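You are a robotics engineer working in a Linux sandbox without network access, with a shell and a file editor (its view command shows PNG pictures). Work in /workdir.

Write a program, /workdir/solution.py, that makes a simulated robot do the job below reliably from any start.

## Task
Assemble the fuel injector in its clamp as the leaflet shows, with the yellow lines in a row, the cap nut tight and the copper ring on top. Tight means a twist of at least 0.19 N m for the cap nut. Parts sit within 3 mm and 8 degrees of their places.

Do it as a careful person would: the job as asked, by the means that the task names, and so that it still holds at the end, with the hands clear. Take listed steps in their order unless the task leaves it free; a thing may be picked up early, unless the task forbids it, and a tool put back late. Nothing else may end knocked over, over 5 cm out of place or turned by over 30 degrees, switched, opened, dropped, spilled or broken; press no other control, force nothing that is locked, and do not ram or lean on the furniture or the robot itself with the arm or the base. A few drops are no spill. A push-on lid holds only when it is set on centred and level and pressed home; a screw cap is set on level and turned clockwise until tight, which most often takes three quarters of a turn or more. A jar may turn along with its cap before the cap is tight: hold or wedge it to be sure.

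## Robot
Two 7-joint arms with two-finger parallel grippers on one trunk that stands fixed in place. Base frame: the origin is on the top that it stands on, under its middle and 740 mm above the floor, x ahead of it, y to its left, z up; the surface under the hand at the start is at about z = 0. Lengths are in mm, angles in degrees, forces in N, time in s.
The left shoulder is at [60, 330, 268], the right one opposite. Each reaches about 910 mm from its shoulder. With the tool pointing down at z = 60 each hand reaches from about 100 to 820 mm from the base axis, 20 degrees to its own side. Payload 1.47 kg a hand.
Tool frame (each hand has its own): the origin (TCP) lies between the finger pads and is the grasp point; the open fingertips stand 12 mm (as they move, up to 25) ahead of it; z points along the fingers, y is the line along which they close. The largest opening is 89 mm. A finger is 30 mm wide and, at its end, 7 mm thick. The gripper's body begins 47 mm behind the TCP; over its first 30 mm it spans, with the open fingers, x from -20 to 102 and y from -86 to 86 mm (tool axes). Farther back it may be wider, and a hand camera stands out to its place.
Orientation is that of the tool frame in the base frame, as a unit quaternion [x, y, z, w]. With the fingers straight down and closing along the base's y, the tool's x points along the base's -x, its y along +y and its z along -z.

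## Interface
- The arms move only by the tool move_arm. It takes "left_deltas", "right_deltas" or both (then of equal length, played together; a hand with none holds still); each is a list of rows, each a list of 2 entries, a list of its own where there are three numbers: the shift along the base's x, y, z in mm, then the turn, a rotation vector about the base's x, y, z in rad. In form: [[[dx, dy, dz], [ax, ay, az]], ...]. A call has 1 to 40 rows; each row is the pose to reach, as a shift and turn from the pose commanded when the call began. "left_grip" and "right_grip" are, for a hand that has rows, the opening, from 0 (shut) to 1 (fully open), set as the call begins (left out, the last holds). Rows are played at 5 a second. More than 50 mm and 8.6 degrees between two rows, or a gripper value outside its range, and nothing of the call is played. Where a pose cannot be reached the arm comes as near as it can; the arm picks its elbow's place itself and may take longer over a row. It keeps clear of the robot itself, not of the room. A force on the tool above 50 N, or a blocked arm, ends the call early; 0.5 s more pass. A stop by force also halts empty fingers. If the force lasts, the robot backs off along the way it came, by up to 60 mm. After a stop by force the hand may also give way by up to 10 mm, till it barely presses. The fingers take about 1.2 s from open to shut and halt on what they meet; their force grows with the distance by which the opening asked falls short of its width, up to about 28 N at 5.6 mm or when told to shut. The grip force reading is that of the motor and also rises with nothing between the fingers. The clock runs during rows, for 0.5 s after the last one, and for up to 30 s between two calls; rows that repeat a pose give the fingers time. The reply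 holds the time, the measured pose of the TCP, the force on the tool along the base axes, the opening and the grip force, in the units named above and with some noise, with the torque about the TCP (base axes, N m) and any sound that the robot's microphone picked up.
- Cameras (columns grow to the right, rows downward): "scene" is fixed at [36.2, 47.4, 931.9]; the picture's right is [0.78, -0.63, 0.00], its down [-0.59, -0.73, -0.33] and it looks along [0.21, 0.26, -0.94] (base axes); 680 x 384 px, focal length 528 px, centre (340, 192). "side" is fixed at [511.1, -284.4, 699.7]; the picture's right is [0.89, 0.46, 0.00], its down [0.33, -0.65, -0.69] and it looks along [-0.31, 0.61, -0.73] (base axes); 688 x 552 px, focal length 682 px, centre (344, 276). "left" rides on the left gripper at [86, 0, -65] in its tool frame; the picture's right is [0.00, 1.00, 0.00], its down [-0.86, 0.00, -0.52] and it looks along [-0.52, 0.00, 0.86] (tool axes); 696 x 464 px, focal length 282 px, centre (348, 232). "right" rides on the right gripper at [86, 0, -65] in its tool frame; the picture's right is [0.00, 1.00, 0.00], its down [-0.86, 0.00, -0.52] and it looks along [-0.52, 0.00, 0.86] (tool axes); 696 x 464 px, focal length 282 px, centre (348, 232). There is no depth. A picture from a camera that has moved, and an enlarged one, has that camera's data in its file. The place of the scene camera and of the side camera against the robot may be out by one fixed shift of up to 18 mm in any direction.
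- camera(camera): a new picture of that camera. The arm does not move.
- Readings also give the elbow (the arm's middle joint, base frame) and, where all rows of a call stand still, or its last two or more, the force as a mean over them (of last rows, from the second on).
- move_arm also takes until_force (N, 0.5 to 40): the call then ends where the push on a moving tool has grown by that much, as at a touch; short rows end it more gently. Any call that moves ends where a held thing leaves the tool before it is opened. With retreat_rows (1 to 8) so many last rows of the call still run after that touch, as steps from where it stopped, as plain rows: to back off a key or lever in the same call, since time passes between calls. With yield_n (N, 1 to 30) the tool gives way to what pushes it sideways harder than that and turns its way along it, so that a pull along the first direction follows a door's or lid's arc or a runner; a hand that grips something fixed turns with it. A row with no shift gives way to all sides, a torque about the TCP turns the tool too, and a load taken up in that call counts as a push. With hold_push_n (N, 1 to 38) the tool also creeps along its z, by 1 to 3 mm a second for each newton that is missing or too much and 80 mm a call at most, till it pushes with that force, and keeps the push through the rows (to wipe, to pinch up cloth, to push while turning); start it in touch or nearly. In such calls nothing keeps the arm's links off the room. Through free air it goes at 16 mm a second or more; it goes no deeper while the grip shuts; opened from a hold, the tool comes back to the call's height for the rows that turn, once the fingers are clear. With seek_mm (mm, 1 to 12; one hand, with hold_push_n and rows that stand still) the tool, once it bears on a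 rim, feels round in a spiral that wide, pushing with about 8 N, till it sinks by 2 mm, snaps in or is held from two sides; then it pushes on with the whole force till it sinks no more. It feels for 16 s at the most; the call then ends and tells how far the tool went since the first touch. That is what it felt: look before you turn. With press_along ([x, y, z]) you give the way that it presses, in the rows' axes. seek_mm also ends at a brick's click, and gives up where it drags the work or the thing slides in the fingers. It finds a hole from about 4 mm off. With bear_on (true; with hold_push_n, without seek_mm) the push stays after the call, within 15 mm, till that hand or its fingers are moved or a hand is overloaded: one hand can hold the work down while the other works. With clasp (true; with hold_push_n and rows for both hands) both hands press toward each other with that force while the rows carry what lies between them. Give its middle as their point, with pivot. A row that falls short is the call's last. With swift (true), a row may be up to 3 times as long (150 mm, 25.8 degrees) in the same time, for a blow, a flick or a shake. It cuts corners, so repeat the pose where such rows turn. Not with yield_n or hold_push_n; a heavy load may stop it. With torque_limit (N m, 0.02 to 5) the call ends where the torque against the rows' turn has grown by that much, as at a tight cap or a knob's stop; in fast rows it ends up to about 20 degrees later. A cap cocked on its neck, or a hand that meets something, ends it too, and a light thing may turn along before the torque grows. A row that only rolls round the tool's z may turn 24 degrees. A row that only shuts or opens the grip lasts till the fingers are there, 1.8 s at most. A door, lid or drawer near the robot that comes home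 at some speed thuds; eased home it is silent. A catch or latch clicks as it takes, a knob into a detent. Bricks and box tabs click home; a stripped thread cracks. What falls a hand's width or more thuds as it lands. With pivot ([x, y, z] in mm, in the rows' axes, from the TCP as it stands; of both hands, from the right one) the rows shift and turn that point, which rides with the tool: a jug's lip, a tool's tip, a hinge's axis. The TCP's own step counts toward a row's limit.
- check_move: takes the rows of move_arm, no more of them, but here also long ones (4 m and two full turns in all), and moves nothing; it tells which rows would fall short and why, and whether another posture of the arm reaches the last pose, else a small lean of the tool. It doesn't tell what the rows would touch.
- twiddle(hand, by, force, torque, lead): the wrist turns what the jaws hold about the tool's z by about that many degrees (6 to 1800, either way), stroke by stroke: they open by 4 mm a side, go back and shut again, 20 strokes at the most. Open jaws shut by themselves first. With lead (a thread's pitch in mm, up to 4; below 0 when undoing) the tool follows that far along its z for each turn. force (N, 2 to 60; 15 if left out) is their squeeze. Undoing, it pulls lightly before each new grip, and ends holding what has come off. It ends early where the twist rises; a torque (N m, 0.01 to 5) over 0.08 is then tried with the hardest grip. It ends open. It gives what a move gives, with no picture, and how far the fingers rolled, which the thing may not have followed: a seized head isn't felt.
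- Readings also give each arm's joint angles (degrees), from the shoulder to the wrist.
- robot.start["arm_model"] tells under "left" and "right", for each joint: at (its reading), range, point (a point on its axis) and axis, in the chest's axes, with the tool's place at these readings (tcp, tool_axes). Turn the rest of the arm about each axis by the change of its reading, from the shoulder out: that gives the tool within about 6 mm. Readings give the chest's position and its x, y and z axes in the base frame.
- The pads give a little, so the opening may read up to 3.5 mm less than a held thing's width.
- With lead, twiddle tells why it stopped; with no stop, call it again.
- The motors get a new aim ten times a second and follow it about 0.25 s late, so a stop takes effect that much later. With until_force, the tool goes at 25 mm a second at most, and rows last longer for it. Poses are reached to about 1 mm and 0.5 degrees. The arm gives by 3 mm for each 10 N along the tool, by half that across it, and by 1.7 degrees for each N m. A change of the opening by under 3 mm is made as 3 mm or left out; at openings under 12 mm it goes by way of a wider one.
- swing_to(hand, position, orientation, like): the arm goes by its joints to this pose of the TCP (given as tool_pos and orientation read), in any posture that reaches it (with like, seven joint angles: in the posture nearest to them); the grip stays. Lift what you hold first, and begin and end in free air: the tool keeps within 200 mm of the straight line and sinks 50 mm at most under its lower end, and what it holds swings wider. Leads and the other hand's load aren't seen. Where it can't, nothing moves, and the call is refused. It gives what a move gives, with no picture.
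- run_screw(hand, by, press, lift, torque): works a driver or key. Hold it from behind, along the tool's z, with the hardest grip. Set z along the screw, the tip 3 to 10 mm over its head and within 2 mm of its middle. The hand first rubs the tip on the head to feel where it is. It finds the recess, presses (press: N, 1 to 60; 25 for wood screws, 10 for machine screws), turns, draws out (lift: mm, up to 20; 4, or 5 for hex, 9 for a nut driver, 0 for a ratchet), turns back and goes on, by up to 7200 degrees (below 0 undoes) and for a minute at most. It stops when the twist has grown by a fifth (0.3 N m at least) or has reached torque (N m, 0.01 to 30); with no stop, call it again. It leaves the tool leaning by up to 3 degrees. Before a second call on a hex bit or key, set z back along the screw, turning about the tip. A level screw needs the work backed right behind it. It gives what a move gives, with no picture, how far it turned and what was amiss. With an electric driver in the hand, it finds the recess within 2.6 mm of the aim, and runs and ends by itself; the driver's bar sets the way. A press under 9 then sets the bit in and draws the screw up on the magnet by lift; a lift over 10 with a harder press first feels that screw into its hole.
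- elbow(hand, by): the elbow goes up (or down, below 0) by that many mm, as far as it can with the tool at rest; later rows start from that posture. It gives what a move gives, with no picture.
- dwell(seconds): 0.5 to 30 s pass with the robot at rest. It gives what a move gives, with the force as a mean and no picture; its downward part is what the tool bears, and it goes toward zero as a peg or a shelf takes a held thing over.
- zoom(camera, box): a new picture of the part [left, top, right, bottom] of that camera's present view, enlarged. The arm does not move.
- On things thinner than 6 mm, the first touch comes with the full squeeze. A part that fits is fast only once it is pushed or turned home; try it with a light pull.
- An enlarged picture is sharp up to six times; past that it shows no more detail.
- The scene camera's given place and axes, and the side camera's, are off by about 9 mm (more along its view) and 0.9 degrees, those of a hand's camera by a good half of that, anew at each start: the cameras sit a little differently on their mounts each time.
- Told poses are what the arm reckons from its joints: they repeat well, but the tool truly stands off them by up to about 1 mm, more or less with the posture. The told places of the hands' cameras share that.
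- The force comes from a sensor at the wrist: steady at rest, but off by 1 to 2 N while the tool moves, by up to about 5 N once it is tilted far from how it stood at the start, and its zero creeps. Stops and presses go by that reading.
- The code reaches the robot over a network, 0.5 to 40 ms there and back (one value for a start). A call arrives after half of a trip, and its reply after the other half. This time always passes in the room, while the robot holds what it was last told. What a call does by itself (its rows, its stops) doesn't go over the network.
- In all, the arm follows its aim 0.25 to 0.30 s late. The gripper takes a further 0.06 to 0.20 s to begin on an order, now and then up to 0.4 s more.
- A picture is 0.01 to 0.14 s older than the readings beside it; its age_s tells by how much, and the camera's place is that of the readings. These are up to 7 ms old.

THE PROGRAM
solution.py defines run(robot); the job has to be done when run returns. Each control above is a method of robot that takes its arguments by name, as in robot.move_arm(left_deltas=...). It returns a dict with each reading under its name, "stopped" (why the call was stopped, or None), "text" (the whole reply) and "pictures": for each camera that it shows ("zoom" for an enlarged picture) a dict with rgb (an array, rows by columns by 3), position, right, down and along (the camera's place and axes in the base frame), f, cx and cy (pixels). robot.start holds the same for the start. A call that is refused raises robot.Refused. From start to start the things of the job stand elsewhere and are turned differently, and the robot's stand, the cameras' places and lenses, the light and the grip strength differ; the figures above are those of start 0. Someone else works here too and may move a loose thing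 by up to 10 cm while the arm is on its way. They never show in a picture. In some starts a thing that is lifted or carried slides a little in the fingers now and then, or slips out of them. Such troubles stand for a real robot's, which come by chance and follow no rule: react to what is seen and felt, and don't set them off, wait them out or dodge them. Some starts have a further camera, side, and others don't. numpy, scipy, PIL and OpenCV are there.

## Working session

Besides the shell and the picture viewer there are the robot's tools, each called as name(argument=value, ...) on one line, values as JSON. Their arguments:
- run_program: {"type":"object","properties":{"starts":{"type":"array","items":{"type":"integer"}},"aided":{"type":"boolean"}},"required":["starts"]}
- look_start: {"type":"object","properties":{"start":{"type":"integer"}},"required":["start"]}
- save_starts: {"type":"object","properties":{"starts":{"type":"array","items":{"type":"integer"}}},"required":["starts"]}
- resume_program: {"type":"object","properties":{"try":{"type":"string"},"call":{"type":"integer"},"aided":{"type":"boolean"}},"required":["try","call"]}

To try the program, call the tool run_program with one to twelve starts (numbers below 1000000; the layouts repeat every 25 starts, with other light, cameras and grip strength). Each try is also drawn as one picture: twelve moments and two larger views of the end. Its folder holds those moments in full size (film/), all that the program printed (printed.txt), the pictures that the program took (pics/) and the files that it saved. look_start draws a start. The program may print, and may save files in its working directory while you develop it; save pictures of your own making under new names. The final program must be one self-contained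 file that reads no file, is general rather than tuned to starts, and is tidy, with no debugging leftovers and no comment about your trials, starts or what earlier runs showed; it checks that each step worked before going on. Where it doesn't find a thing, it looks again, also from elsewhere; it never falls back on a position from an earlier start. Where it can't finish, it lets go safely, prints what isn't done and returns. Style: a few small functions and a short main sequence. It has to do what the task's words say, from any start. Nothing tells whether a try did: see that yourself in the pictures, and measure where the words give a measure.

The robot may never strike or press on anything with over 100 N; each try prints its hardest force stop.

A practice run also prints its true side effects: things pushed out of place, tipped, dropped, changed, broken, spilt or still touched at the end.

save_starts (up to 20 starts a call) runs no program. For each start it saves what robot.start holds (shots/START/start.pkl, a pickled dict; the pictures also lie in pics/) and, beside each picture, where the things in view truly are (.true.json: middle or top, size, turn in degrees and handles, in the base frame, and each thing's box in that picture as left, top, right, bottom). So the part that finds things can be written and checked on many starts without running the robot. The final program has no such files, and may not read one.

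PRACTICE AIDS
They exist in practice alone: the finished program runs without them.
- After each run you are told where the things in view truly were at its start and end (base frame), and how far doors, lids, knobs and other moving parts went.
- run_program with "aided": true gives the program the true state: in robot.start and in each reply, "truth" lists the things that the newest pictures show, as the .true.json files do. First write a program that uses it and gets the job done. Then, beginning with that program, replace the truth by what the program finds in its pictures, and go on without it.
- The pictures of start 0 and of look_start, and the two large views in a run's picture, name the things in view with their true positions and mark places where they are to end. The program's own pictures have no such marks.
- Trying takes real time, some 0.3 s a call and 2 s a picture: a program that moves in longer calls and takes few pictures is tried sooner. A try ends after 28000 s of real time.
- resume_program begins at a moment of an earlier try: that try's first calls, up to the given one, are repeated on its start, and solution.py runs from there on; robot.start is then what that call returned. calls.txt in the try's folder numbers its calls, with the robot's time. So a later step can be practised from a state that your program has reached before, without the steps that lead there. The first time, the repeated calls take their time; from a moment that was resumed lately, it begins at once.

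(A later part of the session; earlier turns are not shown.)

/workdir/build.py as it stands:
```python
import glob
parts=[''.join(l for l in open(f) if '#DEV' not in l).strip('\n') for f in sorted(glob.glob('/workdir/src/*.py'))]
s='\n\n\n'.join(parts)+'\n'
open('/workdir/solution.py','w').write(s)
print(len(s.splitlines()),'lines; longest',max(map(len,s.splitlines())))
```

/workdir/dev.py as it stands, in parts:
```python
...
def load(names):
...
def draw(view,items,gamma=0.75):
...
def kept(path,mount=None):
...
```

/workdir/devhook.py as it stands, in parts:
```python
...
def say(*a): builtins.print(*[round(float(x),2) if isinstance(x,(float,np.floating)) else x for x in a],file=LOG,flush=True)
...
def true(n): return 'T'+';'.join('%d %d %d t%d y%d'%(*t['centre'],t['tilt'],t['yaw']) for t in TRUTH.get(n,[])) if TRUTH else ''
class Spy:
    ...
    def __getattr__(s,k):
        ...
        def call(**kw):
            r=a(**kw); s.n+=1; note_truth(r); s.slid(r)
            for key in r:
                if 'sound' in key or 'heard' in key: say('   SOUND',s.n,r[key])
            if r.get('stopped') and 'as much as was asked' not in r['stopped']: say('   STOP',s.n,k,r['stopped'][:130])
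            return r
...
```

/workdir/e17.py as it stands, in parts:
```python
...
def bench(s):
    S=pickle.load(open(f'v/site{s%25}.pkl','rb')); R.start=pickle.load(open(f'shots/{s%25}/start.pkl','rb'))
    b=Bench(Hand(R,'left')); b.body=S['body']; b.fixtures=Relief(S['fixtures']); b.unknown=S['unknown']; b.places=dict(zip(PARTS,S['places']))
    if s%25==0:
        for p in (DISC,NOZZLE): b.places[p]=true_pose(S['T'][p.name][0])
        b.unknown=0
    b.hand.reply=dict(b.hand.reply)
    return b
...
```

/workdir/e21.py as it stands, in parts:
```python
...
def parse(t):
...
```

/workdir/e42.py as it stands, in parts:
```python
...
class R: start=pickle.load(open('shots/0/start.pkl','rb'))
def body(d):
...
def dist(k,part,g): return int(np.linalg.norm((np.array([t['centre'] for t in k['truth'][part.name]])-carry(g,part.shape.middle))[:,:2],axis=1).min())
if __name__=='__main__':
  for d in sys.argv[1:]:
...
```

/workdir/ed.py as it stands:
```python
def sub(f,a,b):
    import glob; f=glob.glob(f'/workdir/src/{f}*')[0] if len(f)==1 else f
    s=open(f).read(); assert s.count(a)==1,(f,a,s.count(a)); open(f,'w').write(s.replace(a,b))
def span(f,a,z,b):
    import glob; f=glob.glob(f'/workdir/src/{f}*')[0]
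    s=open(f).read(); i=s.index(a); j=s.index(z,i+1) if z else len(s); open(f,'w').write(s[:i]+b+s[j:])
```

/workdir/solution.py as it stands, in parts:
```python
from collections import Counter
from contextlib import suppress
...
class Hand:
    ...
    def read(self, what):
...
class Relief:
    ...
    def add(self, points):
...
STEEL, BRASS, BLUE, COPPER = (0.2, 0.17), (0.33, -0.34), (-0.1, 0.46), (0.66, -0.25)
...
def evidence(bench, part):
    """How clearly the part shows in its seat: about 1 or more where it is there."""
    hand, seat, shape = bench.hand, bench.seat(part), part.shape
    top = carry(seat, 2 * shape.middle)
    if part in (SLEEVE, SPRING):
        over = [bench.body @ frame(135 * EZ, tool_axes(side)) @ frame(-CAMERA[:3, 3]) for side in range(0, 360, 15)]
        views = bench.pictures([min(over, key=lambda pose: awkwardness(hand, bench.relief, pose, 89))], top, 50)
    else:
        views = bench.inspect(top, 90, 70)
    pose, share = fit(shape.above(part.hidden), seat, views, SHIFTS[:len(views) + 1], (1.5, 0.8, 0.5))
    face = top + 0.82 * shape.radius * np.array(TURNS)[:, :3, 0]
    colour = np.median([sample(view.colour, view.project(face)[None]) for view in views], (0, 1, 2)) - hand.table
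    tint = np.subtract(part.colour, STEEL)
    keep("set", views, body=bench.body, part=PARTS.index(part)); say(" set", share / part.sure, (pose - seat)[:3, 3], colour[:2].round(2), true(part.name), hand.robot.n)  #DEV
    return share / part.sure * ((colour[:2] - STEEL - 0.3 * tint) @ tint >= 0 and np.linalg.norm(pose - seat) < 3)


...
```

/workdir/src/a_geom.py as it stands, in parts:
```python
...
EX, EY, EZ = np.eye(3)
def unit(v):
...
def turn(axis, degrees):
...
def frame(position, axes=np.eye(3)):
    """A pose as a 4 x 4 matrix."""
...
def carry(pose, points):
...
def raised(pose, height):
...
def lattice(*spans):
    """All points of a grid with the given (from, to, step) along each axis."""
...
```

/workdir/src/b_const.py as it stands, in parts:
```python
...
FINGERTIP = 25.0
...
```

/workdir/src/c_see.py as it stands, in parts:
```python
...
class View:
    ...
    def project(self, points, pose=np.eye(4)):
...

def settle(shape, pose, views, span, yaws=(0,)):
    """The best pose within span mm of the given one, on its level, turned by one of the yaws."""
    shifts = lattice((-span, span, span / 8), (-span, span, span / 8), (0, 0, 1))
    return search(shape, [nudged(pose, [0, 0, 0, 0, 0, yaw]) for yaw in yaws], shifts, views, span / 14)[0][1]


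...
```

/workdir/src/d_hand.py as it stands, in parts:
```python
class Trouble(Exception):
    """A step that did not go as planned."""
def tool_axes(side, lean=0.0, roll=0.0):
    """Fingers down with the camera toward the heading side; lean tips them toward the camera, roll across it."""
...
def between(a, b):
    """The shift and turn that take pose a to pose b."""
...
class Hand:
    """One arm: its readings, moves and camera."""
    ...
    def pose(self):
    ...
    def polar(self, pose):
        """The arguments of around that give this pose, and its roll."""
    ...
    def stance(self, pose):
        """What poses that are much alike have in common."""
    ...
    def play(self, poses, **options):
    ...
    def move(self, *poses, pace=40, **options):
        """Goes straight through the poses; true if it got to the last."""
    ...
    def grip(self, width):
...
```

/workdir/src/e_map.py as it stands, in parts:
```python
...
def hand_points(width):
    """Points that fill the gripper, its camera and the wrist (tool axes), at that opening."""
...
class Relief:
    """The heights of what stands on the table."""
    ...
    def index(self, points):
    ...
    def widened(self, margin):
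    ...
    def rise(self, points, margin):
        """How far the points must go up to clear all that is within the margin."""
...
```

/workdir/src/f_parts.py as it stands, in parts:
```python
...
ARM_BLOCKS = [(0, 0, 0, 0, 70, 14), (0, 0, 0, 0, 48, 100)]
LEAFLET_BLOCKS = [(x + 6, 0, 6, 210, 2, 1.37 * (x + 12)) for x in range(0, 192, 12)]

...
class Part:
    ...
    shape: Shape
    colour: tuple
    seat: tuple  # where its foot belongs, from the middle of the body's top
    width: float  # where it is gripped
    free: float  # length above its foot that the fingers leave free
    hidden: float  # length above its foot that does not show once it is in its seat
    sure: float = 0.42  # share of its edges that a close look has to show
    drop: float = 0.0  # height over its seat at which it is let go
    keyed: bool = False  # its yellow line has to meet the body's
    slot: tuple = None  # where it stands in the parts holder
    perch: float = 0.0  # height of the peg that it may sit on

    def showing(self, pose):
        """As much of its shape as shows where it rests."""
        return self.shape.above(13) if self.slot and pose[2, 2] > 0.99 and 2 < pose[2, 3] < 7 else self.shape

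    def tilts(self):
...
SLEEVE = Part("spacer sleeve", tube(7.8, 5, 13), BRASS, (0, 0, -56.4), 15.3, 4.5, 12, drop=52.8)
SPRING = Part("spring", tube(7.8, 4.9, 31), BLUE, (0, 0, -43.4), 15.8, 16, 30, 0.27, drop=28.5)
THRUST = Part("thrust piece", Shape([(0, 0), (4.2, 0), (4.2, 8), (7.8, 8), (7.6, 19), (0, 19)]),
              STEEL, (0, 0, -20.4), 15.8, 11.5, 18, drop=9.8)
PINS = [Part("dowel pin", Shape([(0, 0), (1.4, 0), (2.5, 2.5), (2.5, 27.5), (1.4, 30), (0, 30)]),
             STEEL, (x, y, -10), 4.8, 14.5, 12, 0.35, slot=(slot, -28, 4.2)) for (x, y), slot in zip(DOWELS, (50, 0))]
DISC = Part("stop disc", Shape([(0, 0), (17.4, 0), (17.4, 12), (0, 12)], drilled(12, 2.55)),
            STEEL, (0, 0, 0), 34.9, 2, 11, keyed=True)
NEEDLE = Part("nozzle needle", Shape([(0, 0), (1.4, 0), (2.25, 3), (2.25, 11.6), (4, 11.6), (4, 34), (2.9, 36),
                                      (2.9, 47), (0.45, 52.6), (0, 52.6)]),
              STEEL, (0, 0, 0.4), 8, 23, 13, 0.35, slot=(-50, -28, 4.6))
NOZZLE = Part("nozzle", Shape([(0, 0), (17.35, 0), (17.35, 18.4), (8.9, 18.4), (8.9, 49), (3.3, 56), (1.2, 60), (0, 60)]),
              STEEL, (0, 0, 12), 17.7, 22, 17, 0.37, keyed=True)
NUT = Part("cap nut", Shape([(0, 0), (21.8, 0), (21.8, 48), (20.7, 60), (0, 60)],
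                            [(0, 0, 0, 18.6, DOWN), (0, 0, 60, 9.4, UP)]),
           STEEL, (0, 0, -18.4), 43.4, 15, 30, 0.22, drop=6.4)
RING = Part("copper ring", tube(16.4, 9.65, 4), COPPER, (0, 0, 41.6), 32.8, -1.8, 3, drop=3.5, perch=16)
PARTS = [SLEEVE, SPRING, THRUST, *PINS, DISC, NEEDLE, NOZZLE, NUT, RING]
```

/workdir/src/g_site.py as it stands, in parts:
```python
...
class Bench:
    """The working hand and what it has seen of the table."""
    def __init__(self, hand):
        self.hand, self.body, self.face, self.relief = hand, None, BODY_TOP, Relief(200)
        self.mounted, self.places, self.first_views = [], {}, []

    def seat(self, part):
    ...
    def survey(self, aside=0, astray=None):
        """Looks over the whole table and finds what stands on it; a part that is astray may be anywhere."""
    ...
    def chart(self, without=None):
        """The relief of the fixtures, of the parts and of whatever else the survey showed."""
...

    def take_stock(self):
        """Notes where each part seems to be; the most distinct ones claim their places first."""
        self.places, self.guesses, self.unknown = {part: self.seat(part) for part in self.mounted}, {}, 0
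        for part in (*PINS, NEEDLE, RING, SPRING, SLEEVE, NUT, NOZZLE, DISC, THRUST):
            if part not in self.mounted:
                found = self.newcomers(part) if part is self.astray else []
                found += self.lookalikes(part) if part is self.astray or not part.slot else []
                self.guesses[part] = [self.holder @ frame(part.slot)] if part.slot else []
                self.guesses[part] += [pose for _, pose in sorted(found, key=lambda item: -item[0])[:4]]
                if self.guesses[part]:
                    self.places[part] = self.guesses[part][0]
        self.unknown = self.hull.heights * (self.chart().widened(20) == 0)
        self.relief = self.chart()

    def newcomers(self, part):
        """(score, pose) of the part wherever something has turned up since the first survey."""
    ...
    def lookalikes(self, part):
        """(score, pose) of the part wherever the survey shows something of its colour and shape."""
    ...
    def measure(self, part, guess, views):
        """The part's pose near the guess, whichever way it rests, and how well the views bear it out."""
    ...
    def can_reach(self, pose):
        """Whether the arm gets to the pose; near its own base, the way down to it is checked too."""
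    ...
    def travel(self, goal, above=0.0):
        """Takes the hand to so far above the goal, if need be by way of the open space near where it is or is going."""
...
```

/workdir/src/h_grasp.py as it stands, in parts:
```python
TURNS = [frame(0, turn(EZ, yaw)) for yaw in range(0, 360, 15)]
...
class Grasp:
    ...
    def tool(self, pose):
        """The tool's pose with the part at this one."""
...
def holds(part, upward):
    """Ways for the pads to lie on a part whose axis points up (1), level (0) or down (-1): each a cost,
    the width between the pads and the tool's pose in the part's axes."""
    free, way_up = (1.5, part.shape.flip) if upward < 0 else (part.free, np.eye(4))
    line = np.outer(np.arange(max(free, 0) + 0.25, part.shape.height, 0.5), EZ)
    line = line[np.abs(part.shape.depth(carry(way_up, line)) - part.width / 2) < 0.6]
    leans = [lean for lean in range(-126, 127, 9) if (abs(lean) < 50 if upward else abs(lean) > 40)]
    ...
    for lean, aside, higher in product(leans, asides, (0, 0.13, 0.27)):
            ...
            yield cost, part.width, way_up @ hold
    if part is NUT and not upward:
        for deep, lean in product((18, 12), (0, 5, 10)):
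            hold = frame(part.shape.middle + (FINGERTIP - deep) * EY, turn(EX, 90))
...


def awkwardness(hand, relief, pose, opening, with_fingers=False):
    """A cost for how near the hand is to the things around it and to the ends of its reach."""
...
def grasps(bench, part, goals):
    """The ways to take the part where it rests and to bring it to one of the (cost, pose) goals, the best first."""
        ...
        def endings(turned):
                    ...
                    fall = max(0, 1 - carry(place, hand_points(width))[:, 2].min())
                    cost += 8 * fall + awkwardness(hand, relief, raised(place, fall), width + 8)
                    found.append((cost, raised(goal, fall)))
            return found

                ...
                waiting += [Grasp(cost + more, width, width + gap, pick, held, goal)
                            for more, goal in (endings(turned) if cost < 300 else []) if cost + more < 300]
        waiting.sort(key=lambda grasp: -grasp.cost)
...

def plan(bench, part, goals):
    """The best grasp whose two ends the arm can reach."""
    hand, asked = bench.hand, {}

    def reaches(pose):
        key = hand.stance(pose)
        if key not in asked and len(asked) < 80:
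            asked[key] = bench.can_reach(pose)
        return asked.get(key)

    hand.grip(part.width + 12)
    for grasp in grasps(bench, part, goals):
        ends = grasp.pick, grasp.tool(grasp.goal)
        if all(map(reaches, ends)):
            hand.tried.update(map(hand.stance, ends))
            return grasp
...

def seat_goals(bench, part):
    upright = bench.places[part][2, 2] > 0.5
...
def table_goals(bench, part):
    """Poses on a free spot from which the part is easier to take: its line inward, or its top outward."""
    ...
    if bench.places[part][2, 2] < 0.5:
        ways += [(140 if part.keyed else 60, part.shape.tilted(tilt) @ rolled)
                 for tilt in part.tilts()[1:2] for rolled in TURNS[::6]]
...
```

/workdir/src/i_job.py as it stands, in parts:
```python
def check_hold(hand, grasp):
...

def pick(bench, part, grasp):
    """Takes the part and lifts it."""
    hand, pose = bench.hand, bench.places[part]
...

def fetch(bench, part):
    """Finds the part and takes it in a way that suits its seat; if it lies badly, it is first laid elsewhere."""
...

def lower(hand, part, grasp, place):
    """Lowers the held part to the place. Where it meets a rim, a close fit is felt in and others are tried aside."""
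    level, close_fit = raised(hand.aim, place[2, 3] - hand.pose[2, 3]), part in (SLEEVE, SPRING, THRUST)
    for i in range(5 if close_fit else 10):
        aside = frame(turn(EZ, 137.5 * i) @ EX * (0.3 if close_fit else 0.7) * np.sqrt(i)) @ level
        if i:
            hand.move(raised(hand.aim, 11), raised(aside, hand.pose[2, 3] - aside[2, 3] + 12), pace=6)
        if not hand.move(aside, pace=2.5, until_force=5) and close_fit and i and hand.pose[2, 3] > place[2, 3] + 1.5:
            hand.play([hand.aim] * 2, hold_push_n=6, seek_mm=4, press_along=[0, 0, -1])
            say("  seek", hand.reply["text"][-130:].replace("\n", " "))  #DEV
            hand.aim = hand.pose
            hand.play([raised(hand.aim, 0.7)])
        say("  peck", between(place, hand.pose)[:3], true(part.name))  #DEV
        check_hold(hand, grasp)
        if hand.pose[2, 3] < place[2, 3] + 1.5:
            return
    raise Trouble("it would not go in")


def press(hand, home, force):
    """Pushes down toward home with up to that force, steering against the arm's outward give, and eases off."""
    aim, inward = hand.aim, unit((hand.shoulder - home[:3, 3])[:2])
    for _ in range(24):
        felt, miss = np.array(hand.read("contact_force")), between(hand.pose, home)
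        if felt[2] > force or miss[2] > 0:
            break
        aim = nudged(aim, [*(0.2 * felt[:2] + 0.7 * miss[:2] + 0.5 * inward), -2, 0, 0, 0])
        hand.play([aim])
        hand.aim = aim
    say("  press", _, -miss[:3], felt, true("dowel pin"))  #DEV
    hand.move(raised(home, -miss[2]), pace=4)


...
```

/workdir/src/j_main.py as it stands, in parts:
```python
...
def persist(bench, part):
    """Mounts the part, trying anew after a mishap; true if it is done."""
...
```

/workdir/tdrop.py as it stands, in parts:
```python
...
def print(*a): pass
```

```bash
cd /workdir && python - <<'E'
from ed import *
span('h','def plan(','def seat_goals','''def plan(bench, part, goals):
    """The best grasp whose two ends the arm can reach."""
    hand, unreachable = bench.hand, set()
    hand.grip(part.width + 12)
    for grasp in grasps(bench, part, goals):
        ends = {hand.stance(pose): pose for pose in (grasp.pick, grasp.tool(grasp.goal))}
        if unreachable.isdisjoint(ends) and len(unreachable) < 80:
            unreachable |= {stance for stance, pose in ends.items() if not bench.can_reach(pose)}
            if unreachable.isdisjoint(ends):
                hand.tried.update(ends.keys())
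                return grasp
    raise Trouble("the fingers cannot get at it")


''')
span('h','    if part is NUT and not upward:','def awkwardness','''    if not upward:
        deep = min(12, part.shape.radius - 1.2)
        for aside, rolled in product((0, 6, -6, 11, -11), (0, 5, 10) if part is NUT else (0, 15) if part is NOZZLE else (0,)):
            by_the_ends = frame(part.shape.middle + [aside, FINGERTIP - deep, 0], turn(EX, 90))
            yield 10 + 30 * (part is not NUT) + 2 * abs(aside), part.shape.height, frame(0, turn(EZ, rolled)) @ by_the_ends


''')
sub('h','''(0, 5, 10) if part is NUT else (0, 15) if part is NOZZLE else (0,)''','(0, 5, 10)')
sub('i','''        hand.play([aim])
        hand.aim = aim
''','''        hand.play([aim])
        if hand.reply["stopped"]:
            break
        hand.aim = aim
''')
span('i','def lower(','def press(','''def lower(hand, part, grasp, place):
    """Lowers the held part to the place. Where it meets a rim, a close fit is felt in and others are tried aside."""
    level, close_fit = raised(hand.aim, place[2, 3] - hand.pose[2, 3]), part in (SLEEVE, SPRING, THRUST)

    def is_in():
        return hand.pose[2, 3] < place[2, 3] + part.slack

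    for i in range(5 if close_fit else 10):
        aside = frame(turn(EZ, 137.5 * i) @ EX * (0.3 if close_fit else 0.7) * np.sqrt(i)) @ level
        if i:
            hand.move(raised(aside, hand.pose[2, 3] - aside[2, 3] + 1))
        if not hand.move(aside, pace=2.5, until_force=5) and close_fit and i and not is_in():
            hand.play([hand.aim] * 2, hold_push_n=6, seek_mm=4, press_along=[0, 0, -1])
            say("  seek", hand.reply["text"][-130:].replace("\\n", " "))  #DEV
            hand.aim = hand.pose
            hand.play([raised(hand.aim, 0.7)])
        say("  peck", between(place, hand.pose)[:3], true(part.name))  #DEV
        check_hold(hand, grasp)
        if is_in():
            return
        hand.move(raised(hand.aim, 11), pace=4, until_force=20)
        if hand.reply["stopped"] and part is NUT:
            return  # its thread has caught
    raise Trouble("it would not go in")


''')
sub('f','''    keyed: bool = False''','''    slack: float = 1.5  # it is in when the hand gets this near to that height
    keyed: bool = False''')
sub('f','0.27, drop=28.5)','0.27, drop=28.5, slack=6)')
sub('f','34.9, 2, 11, keyed=True)','34.9, 2, 11, slack=4, keyed=True)')
sub('f','8, 23, 13, 0.35, slot','8, 23, 13, 0.35, slack=5, slot')
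sub('f','17, 0.37, keyed=True)','17, 0.37, slack=3, keyed=True)')
sub('f','0.22, drop=6.4)','0.22, drop=6.4, slack=6)')
sub('f','drop=3.5, perch=16)','drop=3.5, slack=5, perch=16)')
sub('devhook.py',"            if r.get('stopped') and","""            for key in r:
                if key.startswith('hardest press') and r[key]!=SC.get('hp'): SC['hp']=r[key]; say('   STOP PRESS',s.n,r[key])
            if r.get('stopped') and""")
E
cat > e44.py <<'E'
# save bench states of failed drops: run:start:PARTINDEX
from e42 import *
for a in sys.argv[1:]:
    r,s,i=a.split(':'); i=int(i); part=PARTS[i]; d=f'runs/{r}_start{s}'; R.start=pickle.load(open(f'shots/{int(s)%25}/start.pkl','rb'))
    b=Bench(Hand(R,'left')); b.body=body(d); F=sorted(glob.glob(d+'/k*.pkl')); S=[f for f in F if 'survey' in f]
    b.first_views=kept(S[0])['views']; f=[f for f in S if pickle.load(open(f,'rb')).get('part')==i and f!=S[0]][0]; k=kept(f)
    b.pictures=lambda *a: k['views']; b.mounted=PARTS[:i]; b.survey(0,part); o=[]
    for g in F[F.index(f)+1:]:
        if part.name.replace(' ','-') not in g: break
        v=kept(g)['views']; G=min(b.guesses[part],key=lambda p:np.linalg.norm(v[0].project(carry(p,part.shape.middle))-[348,232]))
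        p,sc=b.measure(part,G,v); o.append('%d/%.2f'%(dist(k,part,p),sc))
        if sc>0.43+part.sure/2: b.places[part]=p; break
    print(a,[dist(k,part,g) for g in b.guesses[part]],o,flush=True)
    pickle.dump(dict(body=b.body,fixtures=b.fixtures.heights,unknown=b.unknown,places={PARTS.index(p):x for p,x in b.places.items()},pic=draw(v[0],[])),open(f'v/case{s}_{i}.pkl','wb'))
E
timeout 575 ./par e44.py 042:104:2 042:112:1 042:112:2 042:112:4 042:115:8 042:124:2 042:124:7 042:104:3
```

```text
042:112:1 [8, 81, 423, 437] ['3/0.59']
042:112:4 [113, 3, 3, 104, 42] ['111/0.32', '1/0.71']
042:124:2 [1, 2, 235, 236] ['0/0.85']
042:104:3 [50, 166, 137, 166, 220] ['43/0.29', '177/0.39', '169/0.38', '220/0.49', '134/0.40']
042:104:2 [0, 5, 270, 263] ['0/0.76']
042:112:2 [0, 133, 3, 136] ['0/1.18']
042:115:8 [1, 3, 137, 15] ['0/0.87']
042:124:7 [2, 214, 16, 4] ['0/0.98']
```

```bash
cd /workdir && cat > e45.py <<'E'
from e42 import *
np.set_printoptions(precision=0)
def case(f):
    s,i=map(int,f[6:-4].split('_')); S=pickle.load(open(f,'rb')); R.start=pickle.load(open(f'shots/{s%25}/start.pkl','rb'))
    b=Bench(Hand(R,'left')); b.body=S['body']; b.fixtures=Relief(S['fixtures']); b.unknown=S['unknown']; b.places={PARTS[k]:v for k,v in S['places'].items()}; b.relief=b.chart()
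    b.hand.grip=lambda w:0; R.check_move=lambda **k:dict(text='')
    return b,PARTS[i],S
if __name__=='__main__':
  ims=[]
  for f in sorted(glob.glob('v/case*.pkl')):
    b,part,S=case(f); h=b.hand; t0=time.time(); c=carry(b.places[part],part.shape.middle)
    H=b.relief.heights[b.relief.index(c+lattice((80,-80,1),(80,-80,1),(0,0,1)))].reshape(161,161)
    ims.append(np.hstack([cv2.resize(S['pic'],(300,200)),cv2.resize(cv2.applyColorMap(np.uint8(np.clip(np.sqrt(np.maximum(H,0))*24,0,255)),cv2.COLORMAP_TURBO),(200,200))]))
    try:
        g=plan(b,part,seat_goals(b,part)+table_goals(b,part)); print(f,int(g.cost),g.width,h.polar(g.pick),h.polar(g.tool(g.goal)),'t%d'%(time.time()-t0))
    except Trouble: print(f,'none','t%d'%(time.time()-t0))
  cv2.imwrite('v/a.png',np.vstack([np.hstack(ims[i:i+2]) for i in range(0,len(ims)-1,2)]))
E
python e45.py
```

```text
v/case104_2.pkl none t1
v/case104_3.pkl 0 4.8 [ -1. 232.  44.  -6.  -0.   0.] [-32. 291. 130.  26.  -0.   0.] t0
v/case112_1.pkl none t2
v/case112_2.pkl 205 19.0 [-24. 181.  28. 143. -10.  -0.] [ 28. 397.  27.  77.   5.  -0.] t1
v/case112_4.pkl none t2
v/case115_8.pkl 95 60.0 [ -11.  453.   36. -179.    5.   -0.] [ 56. 293.  36.  73.   5.  -0.] t1
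v/case124_2.pkl none t0
v/case124_7.pkl none t1
```

View /workdir/v/a.png

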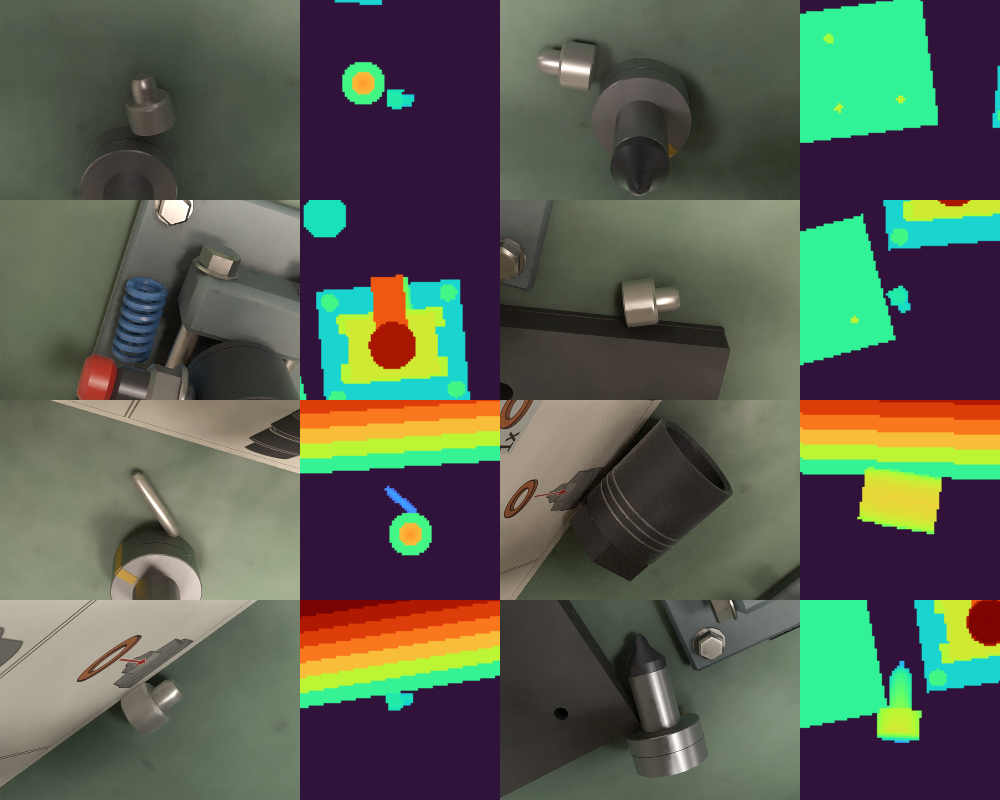

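```bash
cd /workdir && ./lg 125 118 | sed -n '/^DROP dowel pin.*T199 489/,$p' | grep -v "NOROUTE" | sed 's/;3.*105 t.*//' | head -24; echo; ./lg 125 91 | grep -B16 "would not go in" | grep -v NOROUTE | sed 's/seek.*0\]\]/seek/' | cut -c1-110; echo;  ./lg 110 115 | sed -n '/^DROP nozzle \[/,$p' | grep "locate\|entry\|hover" | head -4
```

```text
DROP dowel pin [271.7 384.4 140.3] T199 489 18 t90 y-139
TROUBLE dowel pin test drop [ 53.5 223.7 89.5 6.6 -0.1 0.2] 3.8 T199 489 18 t90 y-139 531
 set 0.49 [ 0.1 0.1 -3.2] [0.1 0.1] T199 489 18 t90 y-139;297 317 105 t1 y-71 541
locate dowel pin [190.8 504.3 19.2] 1.0 [0.44] T199 489 18 t90 y-139;297 317 105 t1 y-71
locate dowel pin [199.5 490. 18.5] 0.0 [0.89 0.89 0.73] T199 489 18 t90 y-139;297 317 105 t1 y-71
 hover 0.81 [-0.4 -0.8] [ 46.2 210.9 43.3 -95.9 9. 0. ] [88.4 99. 0. ] 59.44
 gripped 4.9 [-0.1 0. 0.2 -0. 0. -0. ] [-0.1 0.5 0.5] 590
 entry [299.5 339.9 123. ] T300 340 124 t1 y-91;297 317 105 t1 y-71 601
 peck [ 0.2 -0.5 10.7] T300 340 123 t1 y-91;297 317 105 t1 y-71
 peck [-0.1 -0.1 12.1] T299 341 124 t1 y-91;297 317 105 t1 y-71
 peck [ 0.1 -1.4 11.5] T299 339 124 t1 y-91;297 317 105 t1 y-71
 peck [ 0.1 0.8 11.5] T300 341 124 t1 y-91;297 317 105 t1 y-71
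 peck [-1.3 -0.8 12.7] T298 340 125 t1 y-91;297 317 105 t2 y-71
 peck [ 1.5 -1.5 13.1] T301 339 125 t1 y-91;297 317 105 t2 y-71
 peck [-0.5 1.4 11. ] T299 342 123 t1 y-90;297 317 105 t2 y-71
 peck [-0.7 -2. 11.4] T299 339 124 t1 y-90;297 317 105 t2 y-71
 peck [ 2.3 0. 13.5] T302 341 126 t1 y-90;297 317 105 t2 y-71
 peck [-1.8 0. 13.2] T298 341 125 t1 y-90;297 317 105 t2 y-71
TROUBLE dowel pin it would not go in [ 46.1 210.7 65. -95.7 8.9 -0.1] 12.9 T200 489 18 t90 y-139;297 317 105 t2 y-71 631
 set 0.41 [ 0.1 0.2 -3.5] [0.1 0.1] T297 317 105 t2 y-71 642
locate dowel pin [190.9 505. 19.2] 1.0 [0.42] T200 489 18 t90 y-139;297 317 105 t2 y-71
locate dowel pin [288.8 -24.9 14. ] 0.89 [0.44 0.4 0.39] T297 317 105 t2 y-71
locate dowel pin [200.7 348.7 2.5] 0.0 [0.43 0.42 0.39] T297 317 105 t2 y-71
locate dowel pin [246.9 155.1 2.5] 0.0 [0.37 0.34 0.34] T297 317 105 t2 y-71

locate thrust piece [506.6 141.6 7.8] 0.0 [0.8 0.75 0.68] T507 141 8 t90 y6
 hover 0.6 [-0.1 0.4] [-24.2 491.2 28.8 -58.6 9. 0. ] [-86.8 99. 0. ] 44.75
 gripped 15.9 [-0. -0. -0.6 -0. 0. -0. ] [0.1 0 0.5] 173
 entry [392.9 234. 114.8] T393 234 115 t2 y-46 184
 peck [-0.4 -0.1 2.2] T393 234 101 t2 y-46
 seek [0 -1.6 0.2] chest position: [0.1 -0.2 268] chest axes: [[1 0 0.0001] [0 1 0.0001] [-0.0001 -0.0001 1]]
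 peck [-0.6 -1.5 2.4] T393 233 102 t0 y-45
 seek touch: [2.8 -0.3 0] chest position: [0.1 -0.2 268] chest axes: [[1 0 0.0001] [0 1 0] [-0.0001 0 1]]
 peck [2.2 0.4 2.2] T396 235 102 t0 y-44
 seek [-3.3 1.9 0] chest position: [0.1 -0.2 268] chest axes: [[1 0 0.0001] [0 1 0.0001] [-0.0001 -0.0001 1]]
 peck [-4.2 2.4 2.1] T390 237 102 t0 y-43
 SHORT 200 [ 3.7 -1.2 -0.1 0.2 -0.1 -2. ] [-12. 344. 114. -87. 99. 0.] [ -31. 40. 4. 125. 57. 106. -166.] 1.3 
 seek e first touch: [-3.5 1.3 0] chest position: [0.1 -0.2 268] chest axes: [[1 0 0] [0 1 0] [0 0 1]]
 peck [-4.6 1.8 2.2] T390 236 102 t0 y-42
TROUBLE thrust piece it would not go in [-24.2 490.9 56.2 -58.4 8.9 -0. ] 23.7 T506 141 8 t90 y7 211

locate nozzle [324.7 252. 40.4] 1.0 [0.68 0.67 0.53] T325 252 40 t0 y112
 hover 0.57 [-0.7 0.3] [ -17.5 264.3 59.7 -156.1 -7.6 0. ] [-8.8 -9. 0. ] 32.24
 entry [371.5 260.2 154.8] T371 260 155 t2 y-96 1412
locate nozzle [323.9 251.8 40. ] 1.0 [0.88 0.78 0.5] T324 252 40 t0 y113
```

```bash
cd /workdir && python - <<'E'
from ed import *
sub('h','''                    cost += 8 * fall + awkwardness(hand, relief, raised(place, fall), width + 8)
                    found.append((cost, raised(goal, fall)))
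''','''                    place = raised(place, fall)
                    if place[2, 2] < -0.6 or relief.rise(carry(place, hand_points(width + 4)), 2) < 0:
                        found.append((cost + 8 * fall + awkwardness(hand, relief, place, width + 8), raised(goal, fall)))
''')
sub('h','if cost < 300 else []) if cost + more < 300]','if cost < 200 else []) if cost + more < 200]')
sub('h','(140 if part.keyed else 60,','(125 if part.keyed else 60,')
sub('h','''    """The best grasp whose two ends the arm can reach."""''','''    """The best grasp whose two ends the arm can reach, or None."""''')
sub('h','''    raise Trouble("the fingers cannot get at it")
''','''

def drags(bench, part):
    """Tool poses with a corner of the shut fingers on the part, the best first, and the shift that draws it clear."""
    relief, solid = bench.chart(without=part), carry(bench.places[part], part.shape.solid)

    def crowding(shift):
        return sum(np.clip(relief.widened(margin)[relief.index(solid + share * shift)] - solid[:, 2], 0, 6).mean() / share
                   for share, margin in ((0.2, 0), (0.5, 4), (1, 10), (1, 20)))

    shift = min(28 * np.array(TURNS)[:, :3, 0], key=crowding)
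    top = solid[solid[:, 2] > solid[:, 2].max() - 1.5].mean(0) - 0.3 * part.shape.radius * unit(shift)
    poses = [frame(top, tool_axes(side, lean)) @ frame([13 * np.sign(lean), 0, -FINGERTIP])
             for side in range(0, 360, 15) for lean in (15, -15, 30, -30, 45, -45)]
    costs = [sum(awkwardness(bench.hand, relief, end, 0, True) for end in (pose, frame(shift) @ pose)) for pose in poses]
    return [poses[i] for i in np.argsort(costs)[:20] if costs[i] < 500], shift
''')
sub('i','''def fetch(bench, part):''','''def drag_clear(bench, part):
    """Draws the part away from whatever is beside it, under a fingertip."""
    hand, (poses, shift) = bench.hand, drags(bench, part)
    hand.grip(0)
    for pose in filter(bench.can_reach, poses):
        bench.travel(pose, 10)
        hand.move(raised(pose, -4), pace=2, until_force=3)
        hand.move(frame(shift) @ hand.aim, pace=2.5, hold_push_n=3, press_along=[0, 0, -1])
        hand.aim = hand.pose
        say(" DRAGGED", shift, hand.polar(pose), between(pose, hand.pose)[:3], true(part.name))  #DEV
        return


def fetch(bench, part):''')
sub('i','''        pick(bench, part, grasp)
        if grasp.goal''','''        if grasp is None:
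            drag_clear(bench, part)
            raise Trouble("the fingers could not get round it")
        pick(bench, part, grasp)
        if grasp.goal''')
sub('f','LEAFLET_BLOCKS = [(x + 6, 0, 6, 210, 2, 1.37 * (x + 12)) for x in range(0, 192, 12)]','LEAFLET_BLOCKS = [(x + 3, 0, 3, 210, 1, 1.37 * (x + 6)) for x in range(0, 192, 6)]')
span('g','    def take_stock(self):','        self.unknown = self.hull.heights *','''    def take_stock(self):
        """Notes where each part seems to be; the most distinct ones claim their places first."""
        earlier, self.places, self.unknown = self.places, {part: self.seat(part) for part in self.mounted}, 0
        for part in (*PINS, NEEDLE, RING, SPRING, SLEEVE, NUT, NOZZLE, DISC, THRUST):
            if part not in self.mounted:
                found = [(1, self.holder @ frame(part.slot))] if part.slot else []
                if part is self.astray or not part.slot:
                    found += self.lookalikes(part)
                if part is self.astray:
                    found += self.newcomers(part) + [(0.3, earlier.get(part))] * (part in earlier)
                self.guesses[part] = distinct(found, part.shape)[:4]
                if found:
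                    self.places[part] = self.guesses[part][0]
''')
sub('g','self.mounted, self.places, self.first_views = [], {}, []','self.mounted, self.places, self.guesses, self.first_views = [], {}, {}, []')
sub('c','''def settle(''','''def distinct(found, shape):
    """The poses of these (score, pose), the best first, without those that are at the place of a better one."""
    poses = []
    for _, pose in sorted(found, key=lambda item: -item[0]):
        if all(np.linalg.norm(carry(pose - other, shape.middle)) > 6 for other in poses):
            poses.append(pose)
    return poses


def settle(''')
sub('e45.py','''    try:
        g=plan(b,part,seat_goals(b,part)+table_goals(b,part)); print(f,''','''    g=plan(b,part,seat_goals(b,part)+table_goals(b,part))
    if g: print(f,''')
sub('e45.py',"except Trouble: print(f,'none',","else: P,sh=drags(b,part); print(f,'drag',sh,len(P),[h.polar(p) for p in filter(b.can_reach,P[:6])][:1],")
E
python e45.py; python e40.py 20:NOZZLE:330:150:105:117 20:NOZZLE:330:150:105:20 "18:PINS[1]:199:489:90:-49:16" 16:THRUST:506:141:90:96 16:THRUST:460:141:180:0
```

```text
v/case104_2.pkl drag [-28.   0.   0.] 20 [array([-60., 243.,  41., -60.,  15.,   0.])] t1
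v/case104_3.pkl 0 4.8 [ -1. 232.  44.  -6.  -0.   0.] [-32. 291. 130.  26.  -0.   0.] t0
v/case112_1.pkl drag [ 14. -24.   0.] 0 [] t2
v/case112_2.pkl drag [-14. -24.   0.] 20 [array([-23., 181.,  40., 113.,  45.,   0.])] t1
v/case112_4.pkl drag [ 0. 28.  0.] 0 [] t2
v/case115_8.pkl 95 60.0 [ -11.  453.   36. -179.    5.   -0.] [ 56. 293.  36.  73.   5.  -0.] t1
v/case124_2.pkl drag [-24.  14.   0.] 0 [] t1
v/case124_7.pkl drag [-24. -14.   0.] 20 [array([ 31., 173.,  63.,  -1., -45.,   0.])] t1
== 20:NOZZLE:330:150:105:117
 140 [-33. 314.  30. 150. -15.   0.] [-66. 302.  31.   0. -15.   0.] 2 t2
 95 [-66. 309.  31.   0. -33.   0.] [-68. 309.  44. 152.  72.   0.] 2 t2
 0 [-66. 290.  48. -15.  -0.   0.] [  1. 242. 159.  13.  -0.   0.] 2 t0
== 20:NOZZLE:330:150:105:20
 130 [-32. 332.  30.  52. -15.   0.] [-66. 302.  31.   0. -15.   0.] 2 t2
 95 [-66. 309.  31.   0. -33.   0.] [-68. 309.  44. 152.  72.   0.] 2 t2
 0 [-66. 290.  48. -15.  -0.   0.] [  1. 242. 159.  13.  -0.   0.] 2 t0
== 18:PINS[1]:199:489:90:-49:16
 62 [ 46. 210.  43. -95.   9.   0.] [   8.  244.  116. -103.   99.   -0.] 2 t2
== 16:THRUST:506:141:90:96
 40 [-21. 475.  28. -63.   9.   0.] [-14. 360. 120.  49. -81.  -0.] 2 t0
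== 16:THRUST:460:141:180:0
 168 [-26. 448.  31. -49. -27.   0.] [ 55. 289.  26.  48.  63.   0.] 2 t2
 34 [ 60. 316.  28.  43.  -0.  -0.] [-18. 341. 116.  53.  90.   0.] 2 t0
```

```bash
cd /workdir && python - <<'E'
from ed import *
sub('h','''    poses = [frame(top, tool_axes(side, lean)) @ frame([13 * np.sign(lean), 0, -FINGERTIP])
             for side in range(0, 360, 15) for lean in (15, -15, 30, -30, 45, -45)]''','''    poses = [frame(top, tool_axes(side, lean, roll)) @ frame([13 * np.sign(lean), 0, -FINGERTIP])
             for side, lean, roll in product(range(0, 360, 20), (15, -15, 35, -35, 55, -55), (0, 25, -25))]''')
sub('g','''                found = [(1, self.holder @ frame(part.slot))] if part.slot else []
                if part is self.astray or not part.slot:
                    found += self.lookalikes(part)
''','''                found = self.lookalikes(part) if part is self.astray or not part.slot else []
''')
sub('g','''                self.guesses[part] = distinct(found, part.shape)[:4]
                if found:''','''                in_slot = [self.holder @ frame(part.slot)] if part.slot else []
                self.guesses[part] = in_slot + distinct(found, part.shape)[:4]
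                if self.guesses[part]:''')
E
python e45.py | grep drag; for s in 104:2 112:2 124:2 124:7; do ./lg 300 ${s%:*} | grep "TROUBLE $( [ ${s#*:} = 2 ] && echo thrust || echo nozzle the).*cannot" | head -1 | awk '{print $NF}'; done;  for s in 104 112 124; do ./lg 300 $s | grep "^body"; done; cat t.py | head -20
```

```text
v/case104_2.pkl drag [-28.   0.   0.] 20 [array([-60., 242.,  41., -80.,  15.,   0.])] t1
v/case112_1.pkl drag [ 14. -24.   0.] 0 [] t2
v/case112_2.pkl drag [-14. -24.   0.] 20 [array([-25., 176.,  39.,  85.,  55.,   0.])] t1
v/case112_4.pkl drag [ 0. 28.  0.] 0 [] t2
v/case124_2.pkl drag [-24.  14.   0.] 3 [array([ 16., 360.,  39., -16.,  55.,   0.])] t1
v/case124_7.pkl drag [-24. -14.   0.] 20 [array([ 31., 168.,  64.,   9., -35.,   0.])] t1
288
492
427
1428
body [312.8 188.4 100.4] 174.24 0.96 [1.6 2. 0.5 0. 0.7 0.3]
body [315.6 219.3 100.4] -175.13 0.98 [-4. -1.5 2.7 0.1 -0.5 0.1]
body [282.5 337.8 100.4] -171.85 0.98 [-3.8 -1.7 1.6 -0.6 -0. -0.1]
def run(robot):
    robot=Spy(robot); R=Hand(robot,'right'); p=R.around(-16,250,330); R.swing(p,R.arm.posture(p))
    b=Bench(Hand(robot,'left')); b.survey(); h=b.hand
    for part in PARTS:
        for attempt in range(4):
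            try:
                mount(b,part)
                break
            except Trouble as e:
                say('TROUBLE',part.name,e,h.polar(h.pose),h.width,true(part.name),robot.n)
                if attempt==3 or len(h.load): return
                h.grip(h.width+8); b.withdraw(); b.survey(6*attempt+6,part)
    say('real',time.time()-T0,robot.n)
```

```bash
cd /workdir; cat > tres.py <<'E'
def run(robot):
    robot=Spy(robot); robot.start.setdefault('arm_model',pickle.load(open('/workdir/shots/%d/start.pkl'%LAYOUT,'rb'))['arm_model'])
    b=Bench(Hand(robot,'left')); b.mounted=PARTS[:INDEX]; say('RESULT',persist(b,PARTS[INDEX]))
LAYOUT,INDEX=4,2
E
./mk tres.py
```

```text
(no output)
```

resume_program(try="042_start104", call=288, aided=true)

```text
start 104: the program ran to its end; ended at 727 s after 173 calls; force stops 0; side effects: none; picture: runs/043_start104/film.png
truly, at the start (base frame, mm): spacer sleeve middle [425.0, 382.0, 7.0], turned 126.0 degrees; spring middle [320.0, 246.0, 26.0], turned -55.0 degrees; thrust piece middle [126.0, 65.0, 10.0], turned -81.0 degrees; dowel pin middle [285.0, 375.0, 19.0], turned -82.0 degrees; dowel pin middle [292.0, 325.0, 19.0], turned -82.0 degrees; stop disc middle [397.0, 60.0, 6.0], turned -76.0 degrees; nozzle needle middle [278.0, 424.0, 31.0], turned -82.0 degrees; nozzle middle [197.0, 149.0, 30.0], turned 139.0 degrees; copper ring middle [229.0, -4.0, 18.0], turned -129.0 degrees; cap nut middle [400.0, -143.0, 22.0], turned -144.0 degrees; injector leaflet middle [580.0, 130.0, 133.0], turned -100.0 degrees; parts holder middle [313.0, 379.0, 14.0], turned -82.0 degrees; ring peg middle [229.0, -4.0, 11.0], turned -129.0 degrees
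truly, at the end (base frame, mm): spring middle [312.0, 188.0, 73.0], turned 11.0 degrees; thrust piece middle [312.0, 188.0, 90.0], turned -173.0 degrees; dowel pin middle [285.0, 375.0, 19.0], turned -82.0 degrees; dowel pin middle [292.0, 325.0, 19.0], turned -82.0 degrees; stop disc middle [397.0, 60.0, 6.0], turned -76.0 degrees; nozzle needle middle [278.0, 424.0, 31.0], turned -82.0 degrees; nozzle middle [197.0, 149.0, 30.0], turned 139.0 degrees; copper ring middle [229.0, -4.0, 18.0], turned -129.0 degrees; cap nut middle [400.0, -143.0, 22.0], turned -144.0 degrees; parts holder middle [313.0, 379.0, 14.0], turned -82.0 degrees; ring peg middle [229.0, -4.0, 11.0], turned -129.0 degrees; injector leaflet middle [580.0, 130.0, 133.0], turned -100.0 degrees; new disc middle [269.0, -355.0, 37.0], turned -96.0 degrees; corroded disc middle [398.0, -272.0, 37.0], turned -96.0 degrees; valve leaflet middle [534.0, -557.0, 133.0], turned -96.0 degrees; valve bonnet middle [292.0, -221.0, 23.0], turned -96.0 degrees
The thrust piece: the fingers could not get round it.
```

resume_program(try="042_start124", call=427, aided=true)

```text
start 124: the program ran to its end; ended at 908 s after 123 calls; force stops 0; side effects: none; picture: runs/044_start124/film.png
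truly, at the start (base frame, mm): spacer sleeve middle [414.0, 276.0, 7.0], turned -1.0 degrees; spring middle [343.0, 432.0, 16.0], turned 37.0 degrees; thrust piece middle [389.0, 442.0, 10.0], turned -45.0 degrees; dowel pin middle [219.0, 501.0, 19.0], turned -78.0 degrees; dowel pin middle [229.0, 452.0, 19.0], turned -78.0 degrees; stop disc middle [160.0, 301.0, 6.0], turned 139.0 degrees; nozzle needle middle [209.0, 550.0, 31.0], turned -78.0 degrees; nozzle middle [161.0, 414.0, 30.0], turned 118.0 degrees; copper ring middle [372.0, 184.0, 18.0], turned -72.0 degrees; cap nut middle [136.0, 212.0, 22.0], turned 9.0 degrees; corroded disc middle [475.0, -89.0, 37.0], turned -82.0 degrees; valve bonnet middle [360.0, -65.0, 23.0], turned -82.0 degrees; ring peg middle [372.0, 184.0, 11.0], turned -72.0 degrees; new disc middle [370.0, -200.0, 37.0], turned -82.0 degrees; parts holder middle [246.0, 506.0, 14.0], turned -78.0 degrees; injector leaflet middle [530.0, 384.0, 133.0], turned -81.0 degrees
truly, at the end (base frame, mm): spacer sleeve middle [283.0, 338.0, 51.0], turned 6.0 degrees; spring middle [282.0, 338.0, 73.0], turned 160.0 degrees; thrust piece middle [282.0, 337.0, 90.0], turned -168.0 degrees; dowel pin middle [219.0, 501.0, 19.0], turned -78.0 degrees; dowel pin middle [229.0, 452.0, 19.0], turned -78.0 degrees; stop disc middle [160.0, 301.0, 6.0], turned 139.0 degrees; nozzle middle [161.0, 414.0, 30.0], turned 118.0 degrees; copper ring middle [372.0, 184.0, 18.0], turned -72.0 degrees; cap nut middle [136.0, 212.0, 22.0], turned 9.0 degrees; parts holder middle [246.0, 506.0, 14.0], turned -78.0 degrees; ring peg middle [372.0, 184.0, 11.0], turned -72.0 degrees; injector leaflet middle [530.0, 384.0, 133.0], turned -81.0 degrees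; new disc middle [370.0, -200.0, 37.0], turned -82.0 degrees; scrap tray middle [434.0, -575.0, 15.0], turned -82.0 degrees; valve bonnet middle [360.0, -65.0, 23.0], turned -82.0 degrees
```

```bash
cd /workdir && ./lg 130 104; ./lg 130 124
```

```text
body [313. 188.6 100.4] 174.43 0.96 [1.8 2.3 0.2 0.1 0.6 0.1]
locate thrust piece [183.1 120.5 7.8] 0.0 [0.75 0.63 0.48] T182 121 8 t90 y177
 DRAGGED [-28. 0. 0.] [-58.4 253.7 38.5 -61.6 15. -25. ] [-27.7 -0.1 3.9] T163 121 8 t90 y-2
TROUBLE thrust piece the fingers could not get round it [-64.1 240.5 42.4 -55.9 14.8 -25. ] 0.0 T163 121 8 t90 y-2 62
 set 0.89 [ 0.9 -0.1 1.6] [-0. 0.5] T154 121 8 t90 y-3 73
locate thrust piece [154.1 121.2 7.8] 0.0 [0.71 0.7 0.67] T154 121 8 t90 y-3
 hover 0.73 [ 0.5 -0.4] [ -65.8 229. 26.2 -118.8 -0. -0. ] [75. -0. -0.] 94.43
 gripped 19.2 [ 0. -0. 0.5 0. 0.2 0. ] [0.1 -1 0.7] 117
 RELAID T229 566 8 t90 y-50
locate thrust piece [229.3 566.4 7.8] 0.0 [0.86 0.72 0.7] T229 566 8 t90 y-50
 hover 0.57 [-0.2 -0.3] [ 53.6 307.2 26.8 -13.4 -0. 0. ] [-69.9 90. 0. ] 39.5
 gripped 15.6 [-0.1 0. 0.3 -0. -0. -0. ] [-0.1 -0.5 0.4] 145
 entry [312.9 188.5 114.6] T313 189 114 t0 y-175 154
 peck [-0.2 -0. -0.7] T313 189 99 t0 y-175
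 set 2.18 [-0.3 -0.5 0.8] [0.2 0.1] T312 188 90 t0 y-173 168
 touch [-0.1 0.1 -0.4] [0 -1 0.7] -0.0
RESULT True
body [282.5 337.8 100.4] -171.92 0.98 [-4.1 -1.2 1.1 -0.5 0. 0. ]
locate thrust piece [417.7 427.9 7.8] 0.0 [0.82 0.66 0.39] T417 428 8 t90 y-170
 hover 0.71 [ 0.3 -0.3] [ 15.5 359.9 26.2 174. -0. -0. ] [73.2 -0. -0. ] 164.28
 SHORT 66 [ 2.1 -0.7 -2.1 0.5 0. 0.2] [ 16. 359. 25. 174. -0. -0.] [-33. 4. 17. 152. -3. 24. 176.] 360 0]|chest position: [0 -0 26
 gripped 18.9 [ 2.8 0. -1.3 0. 0. -0. ] [-0.2 -0.2 0] 66
 SLID 68 thrust piece [ 2.9 -0. -0.2] tilt 0 z 42.5
 RELAID T197 28 8 t90 y10
locate thrust piece [196.7 28. 7.8] 0.0 [0.88 0.53 0.41] T197 28 8 t90 y10
 hover 0.62 [-0.2 0.3] [-66.4 348. 26.8 -13.9 -0. 0. ] [70.7 90. 0. ] 35.56
 gripped 15.7 [-0.5 0. -0.2 0. 0.1 0. ] [0.1 -0.1 0.2] 95
 entry [282.5 337.8 114.2] T282 337 114 t0 y-168 104
 peck [-0.1 0.2 -0. ] T282 338 99 t0 y-168
 set 2.26 [-0.1 -0.3 0.8] [0.2 0.1] T282 337 90 t0 y-168 118
 touch [ 0.3 -0. -0.3] [-0.6 -0.1 0.7] -0.0
RESULT True
```

```bash
cd /workdir && python - <<'E'
from ed import *
sub('i','''    tint = np.subtract(part.colour, STEEL)
''','''    beneath = BLUE if part is THRUST else STEEL
    tint = np.subtract(part.colour, beneath)
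''')
sub('i','(colour[:2] - STEEL - 0.3 * tint)','(colour[:2] - beneath - 0.3 * tint)')
sub('a','from collections import Counter','''"""Assembles the fuel injector in its clamp with the left arm.

The hand camera surveys the table and is calibrated on the injector body. Then each part, in the
leaflet's order, is measured from close by, taken, lowered into its seat by feel and checked there.
Lengths are in mm, angles in degrees and forces in N.
"""
from collections import Counter''')
E
python build.py; python - <<'E'
import ast,re,collections
s=open('/workdir/solution.py').read(); t=ast.parse(s)
names=set()
for n in ast.walk(t):
    if isinstance(n,(ast.FunctionDef,ast.ClassDef)): names.add(n.name)
    elif isinstance(n,ast.Name) and isinstance(n.ctx,ast.Store): names.add(n.id)
    elif isinstance(n,ast.Attribute) and isinstance(n.ctx,ast.Store): names.add(n.attr)
    elif isinstance(n,ast.alias): names.add(n.asname or n.name)
    elif isinstance(n,ast.arg): names.add(n.arg)
c=collections.Counter(re.findall(r'\w+',s)); print([n for n in names if c[n]<2])
import builtins
used={n.id for n in ast.walk(t) if isinstance(n,ast.Name)}; print(used-names-set(dir(builtins)))
for i,l in enumerate(s.split('\n')):
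    if len(l)>122: print(i,len(l),l.strip()[:60])
E
```

```text
1398 lines; longest 126
[]
{'trouble'}
321 124 poses, shifts = [frame(position, turn(EZ, yaw)) for yaw in r
363 125 self.at, self.axes, self.hinges = np.array(model["at"]), uni
577 123 off_table = ndimage.distance_transform_edt(cv2.fillConvexPol
757 125 return sighting[0] ** 2 + sum(score ** 2 for score, pose in 
900 126 and not any("no clear" in hand.robot.check_move(**hand.rows(
1023 123 yield 10 + 30 * (part is not NUT) + 2 * abs(aside), part.sha
1102 126 turns = TURNS[:int(bench.places[part][2, 2] > 0.99)] if part
1109 124 spots = np.array([bench.hand.around(bearing, radius, 0.5) fo
```

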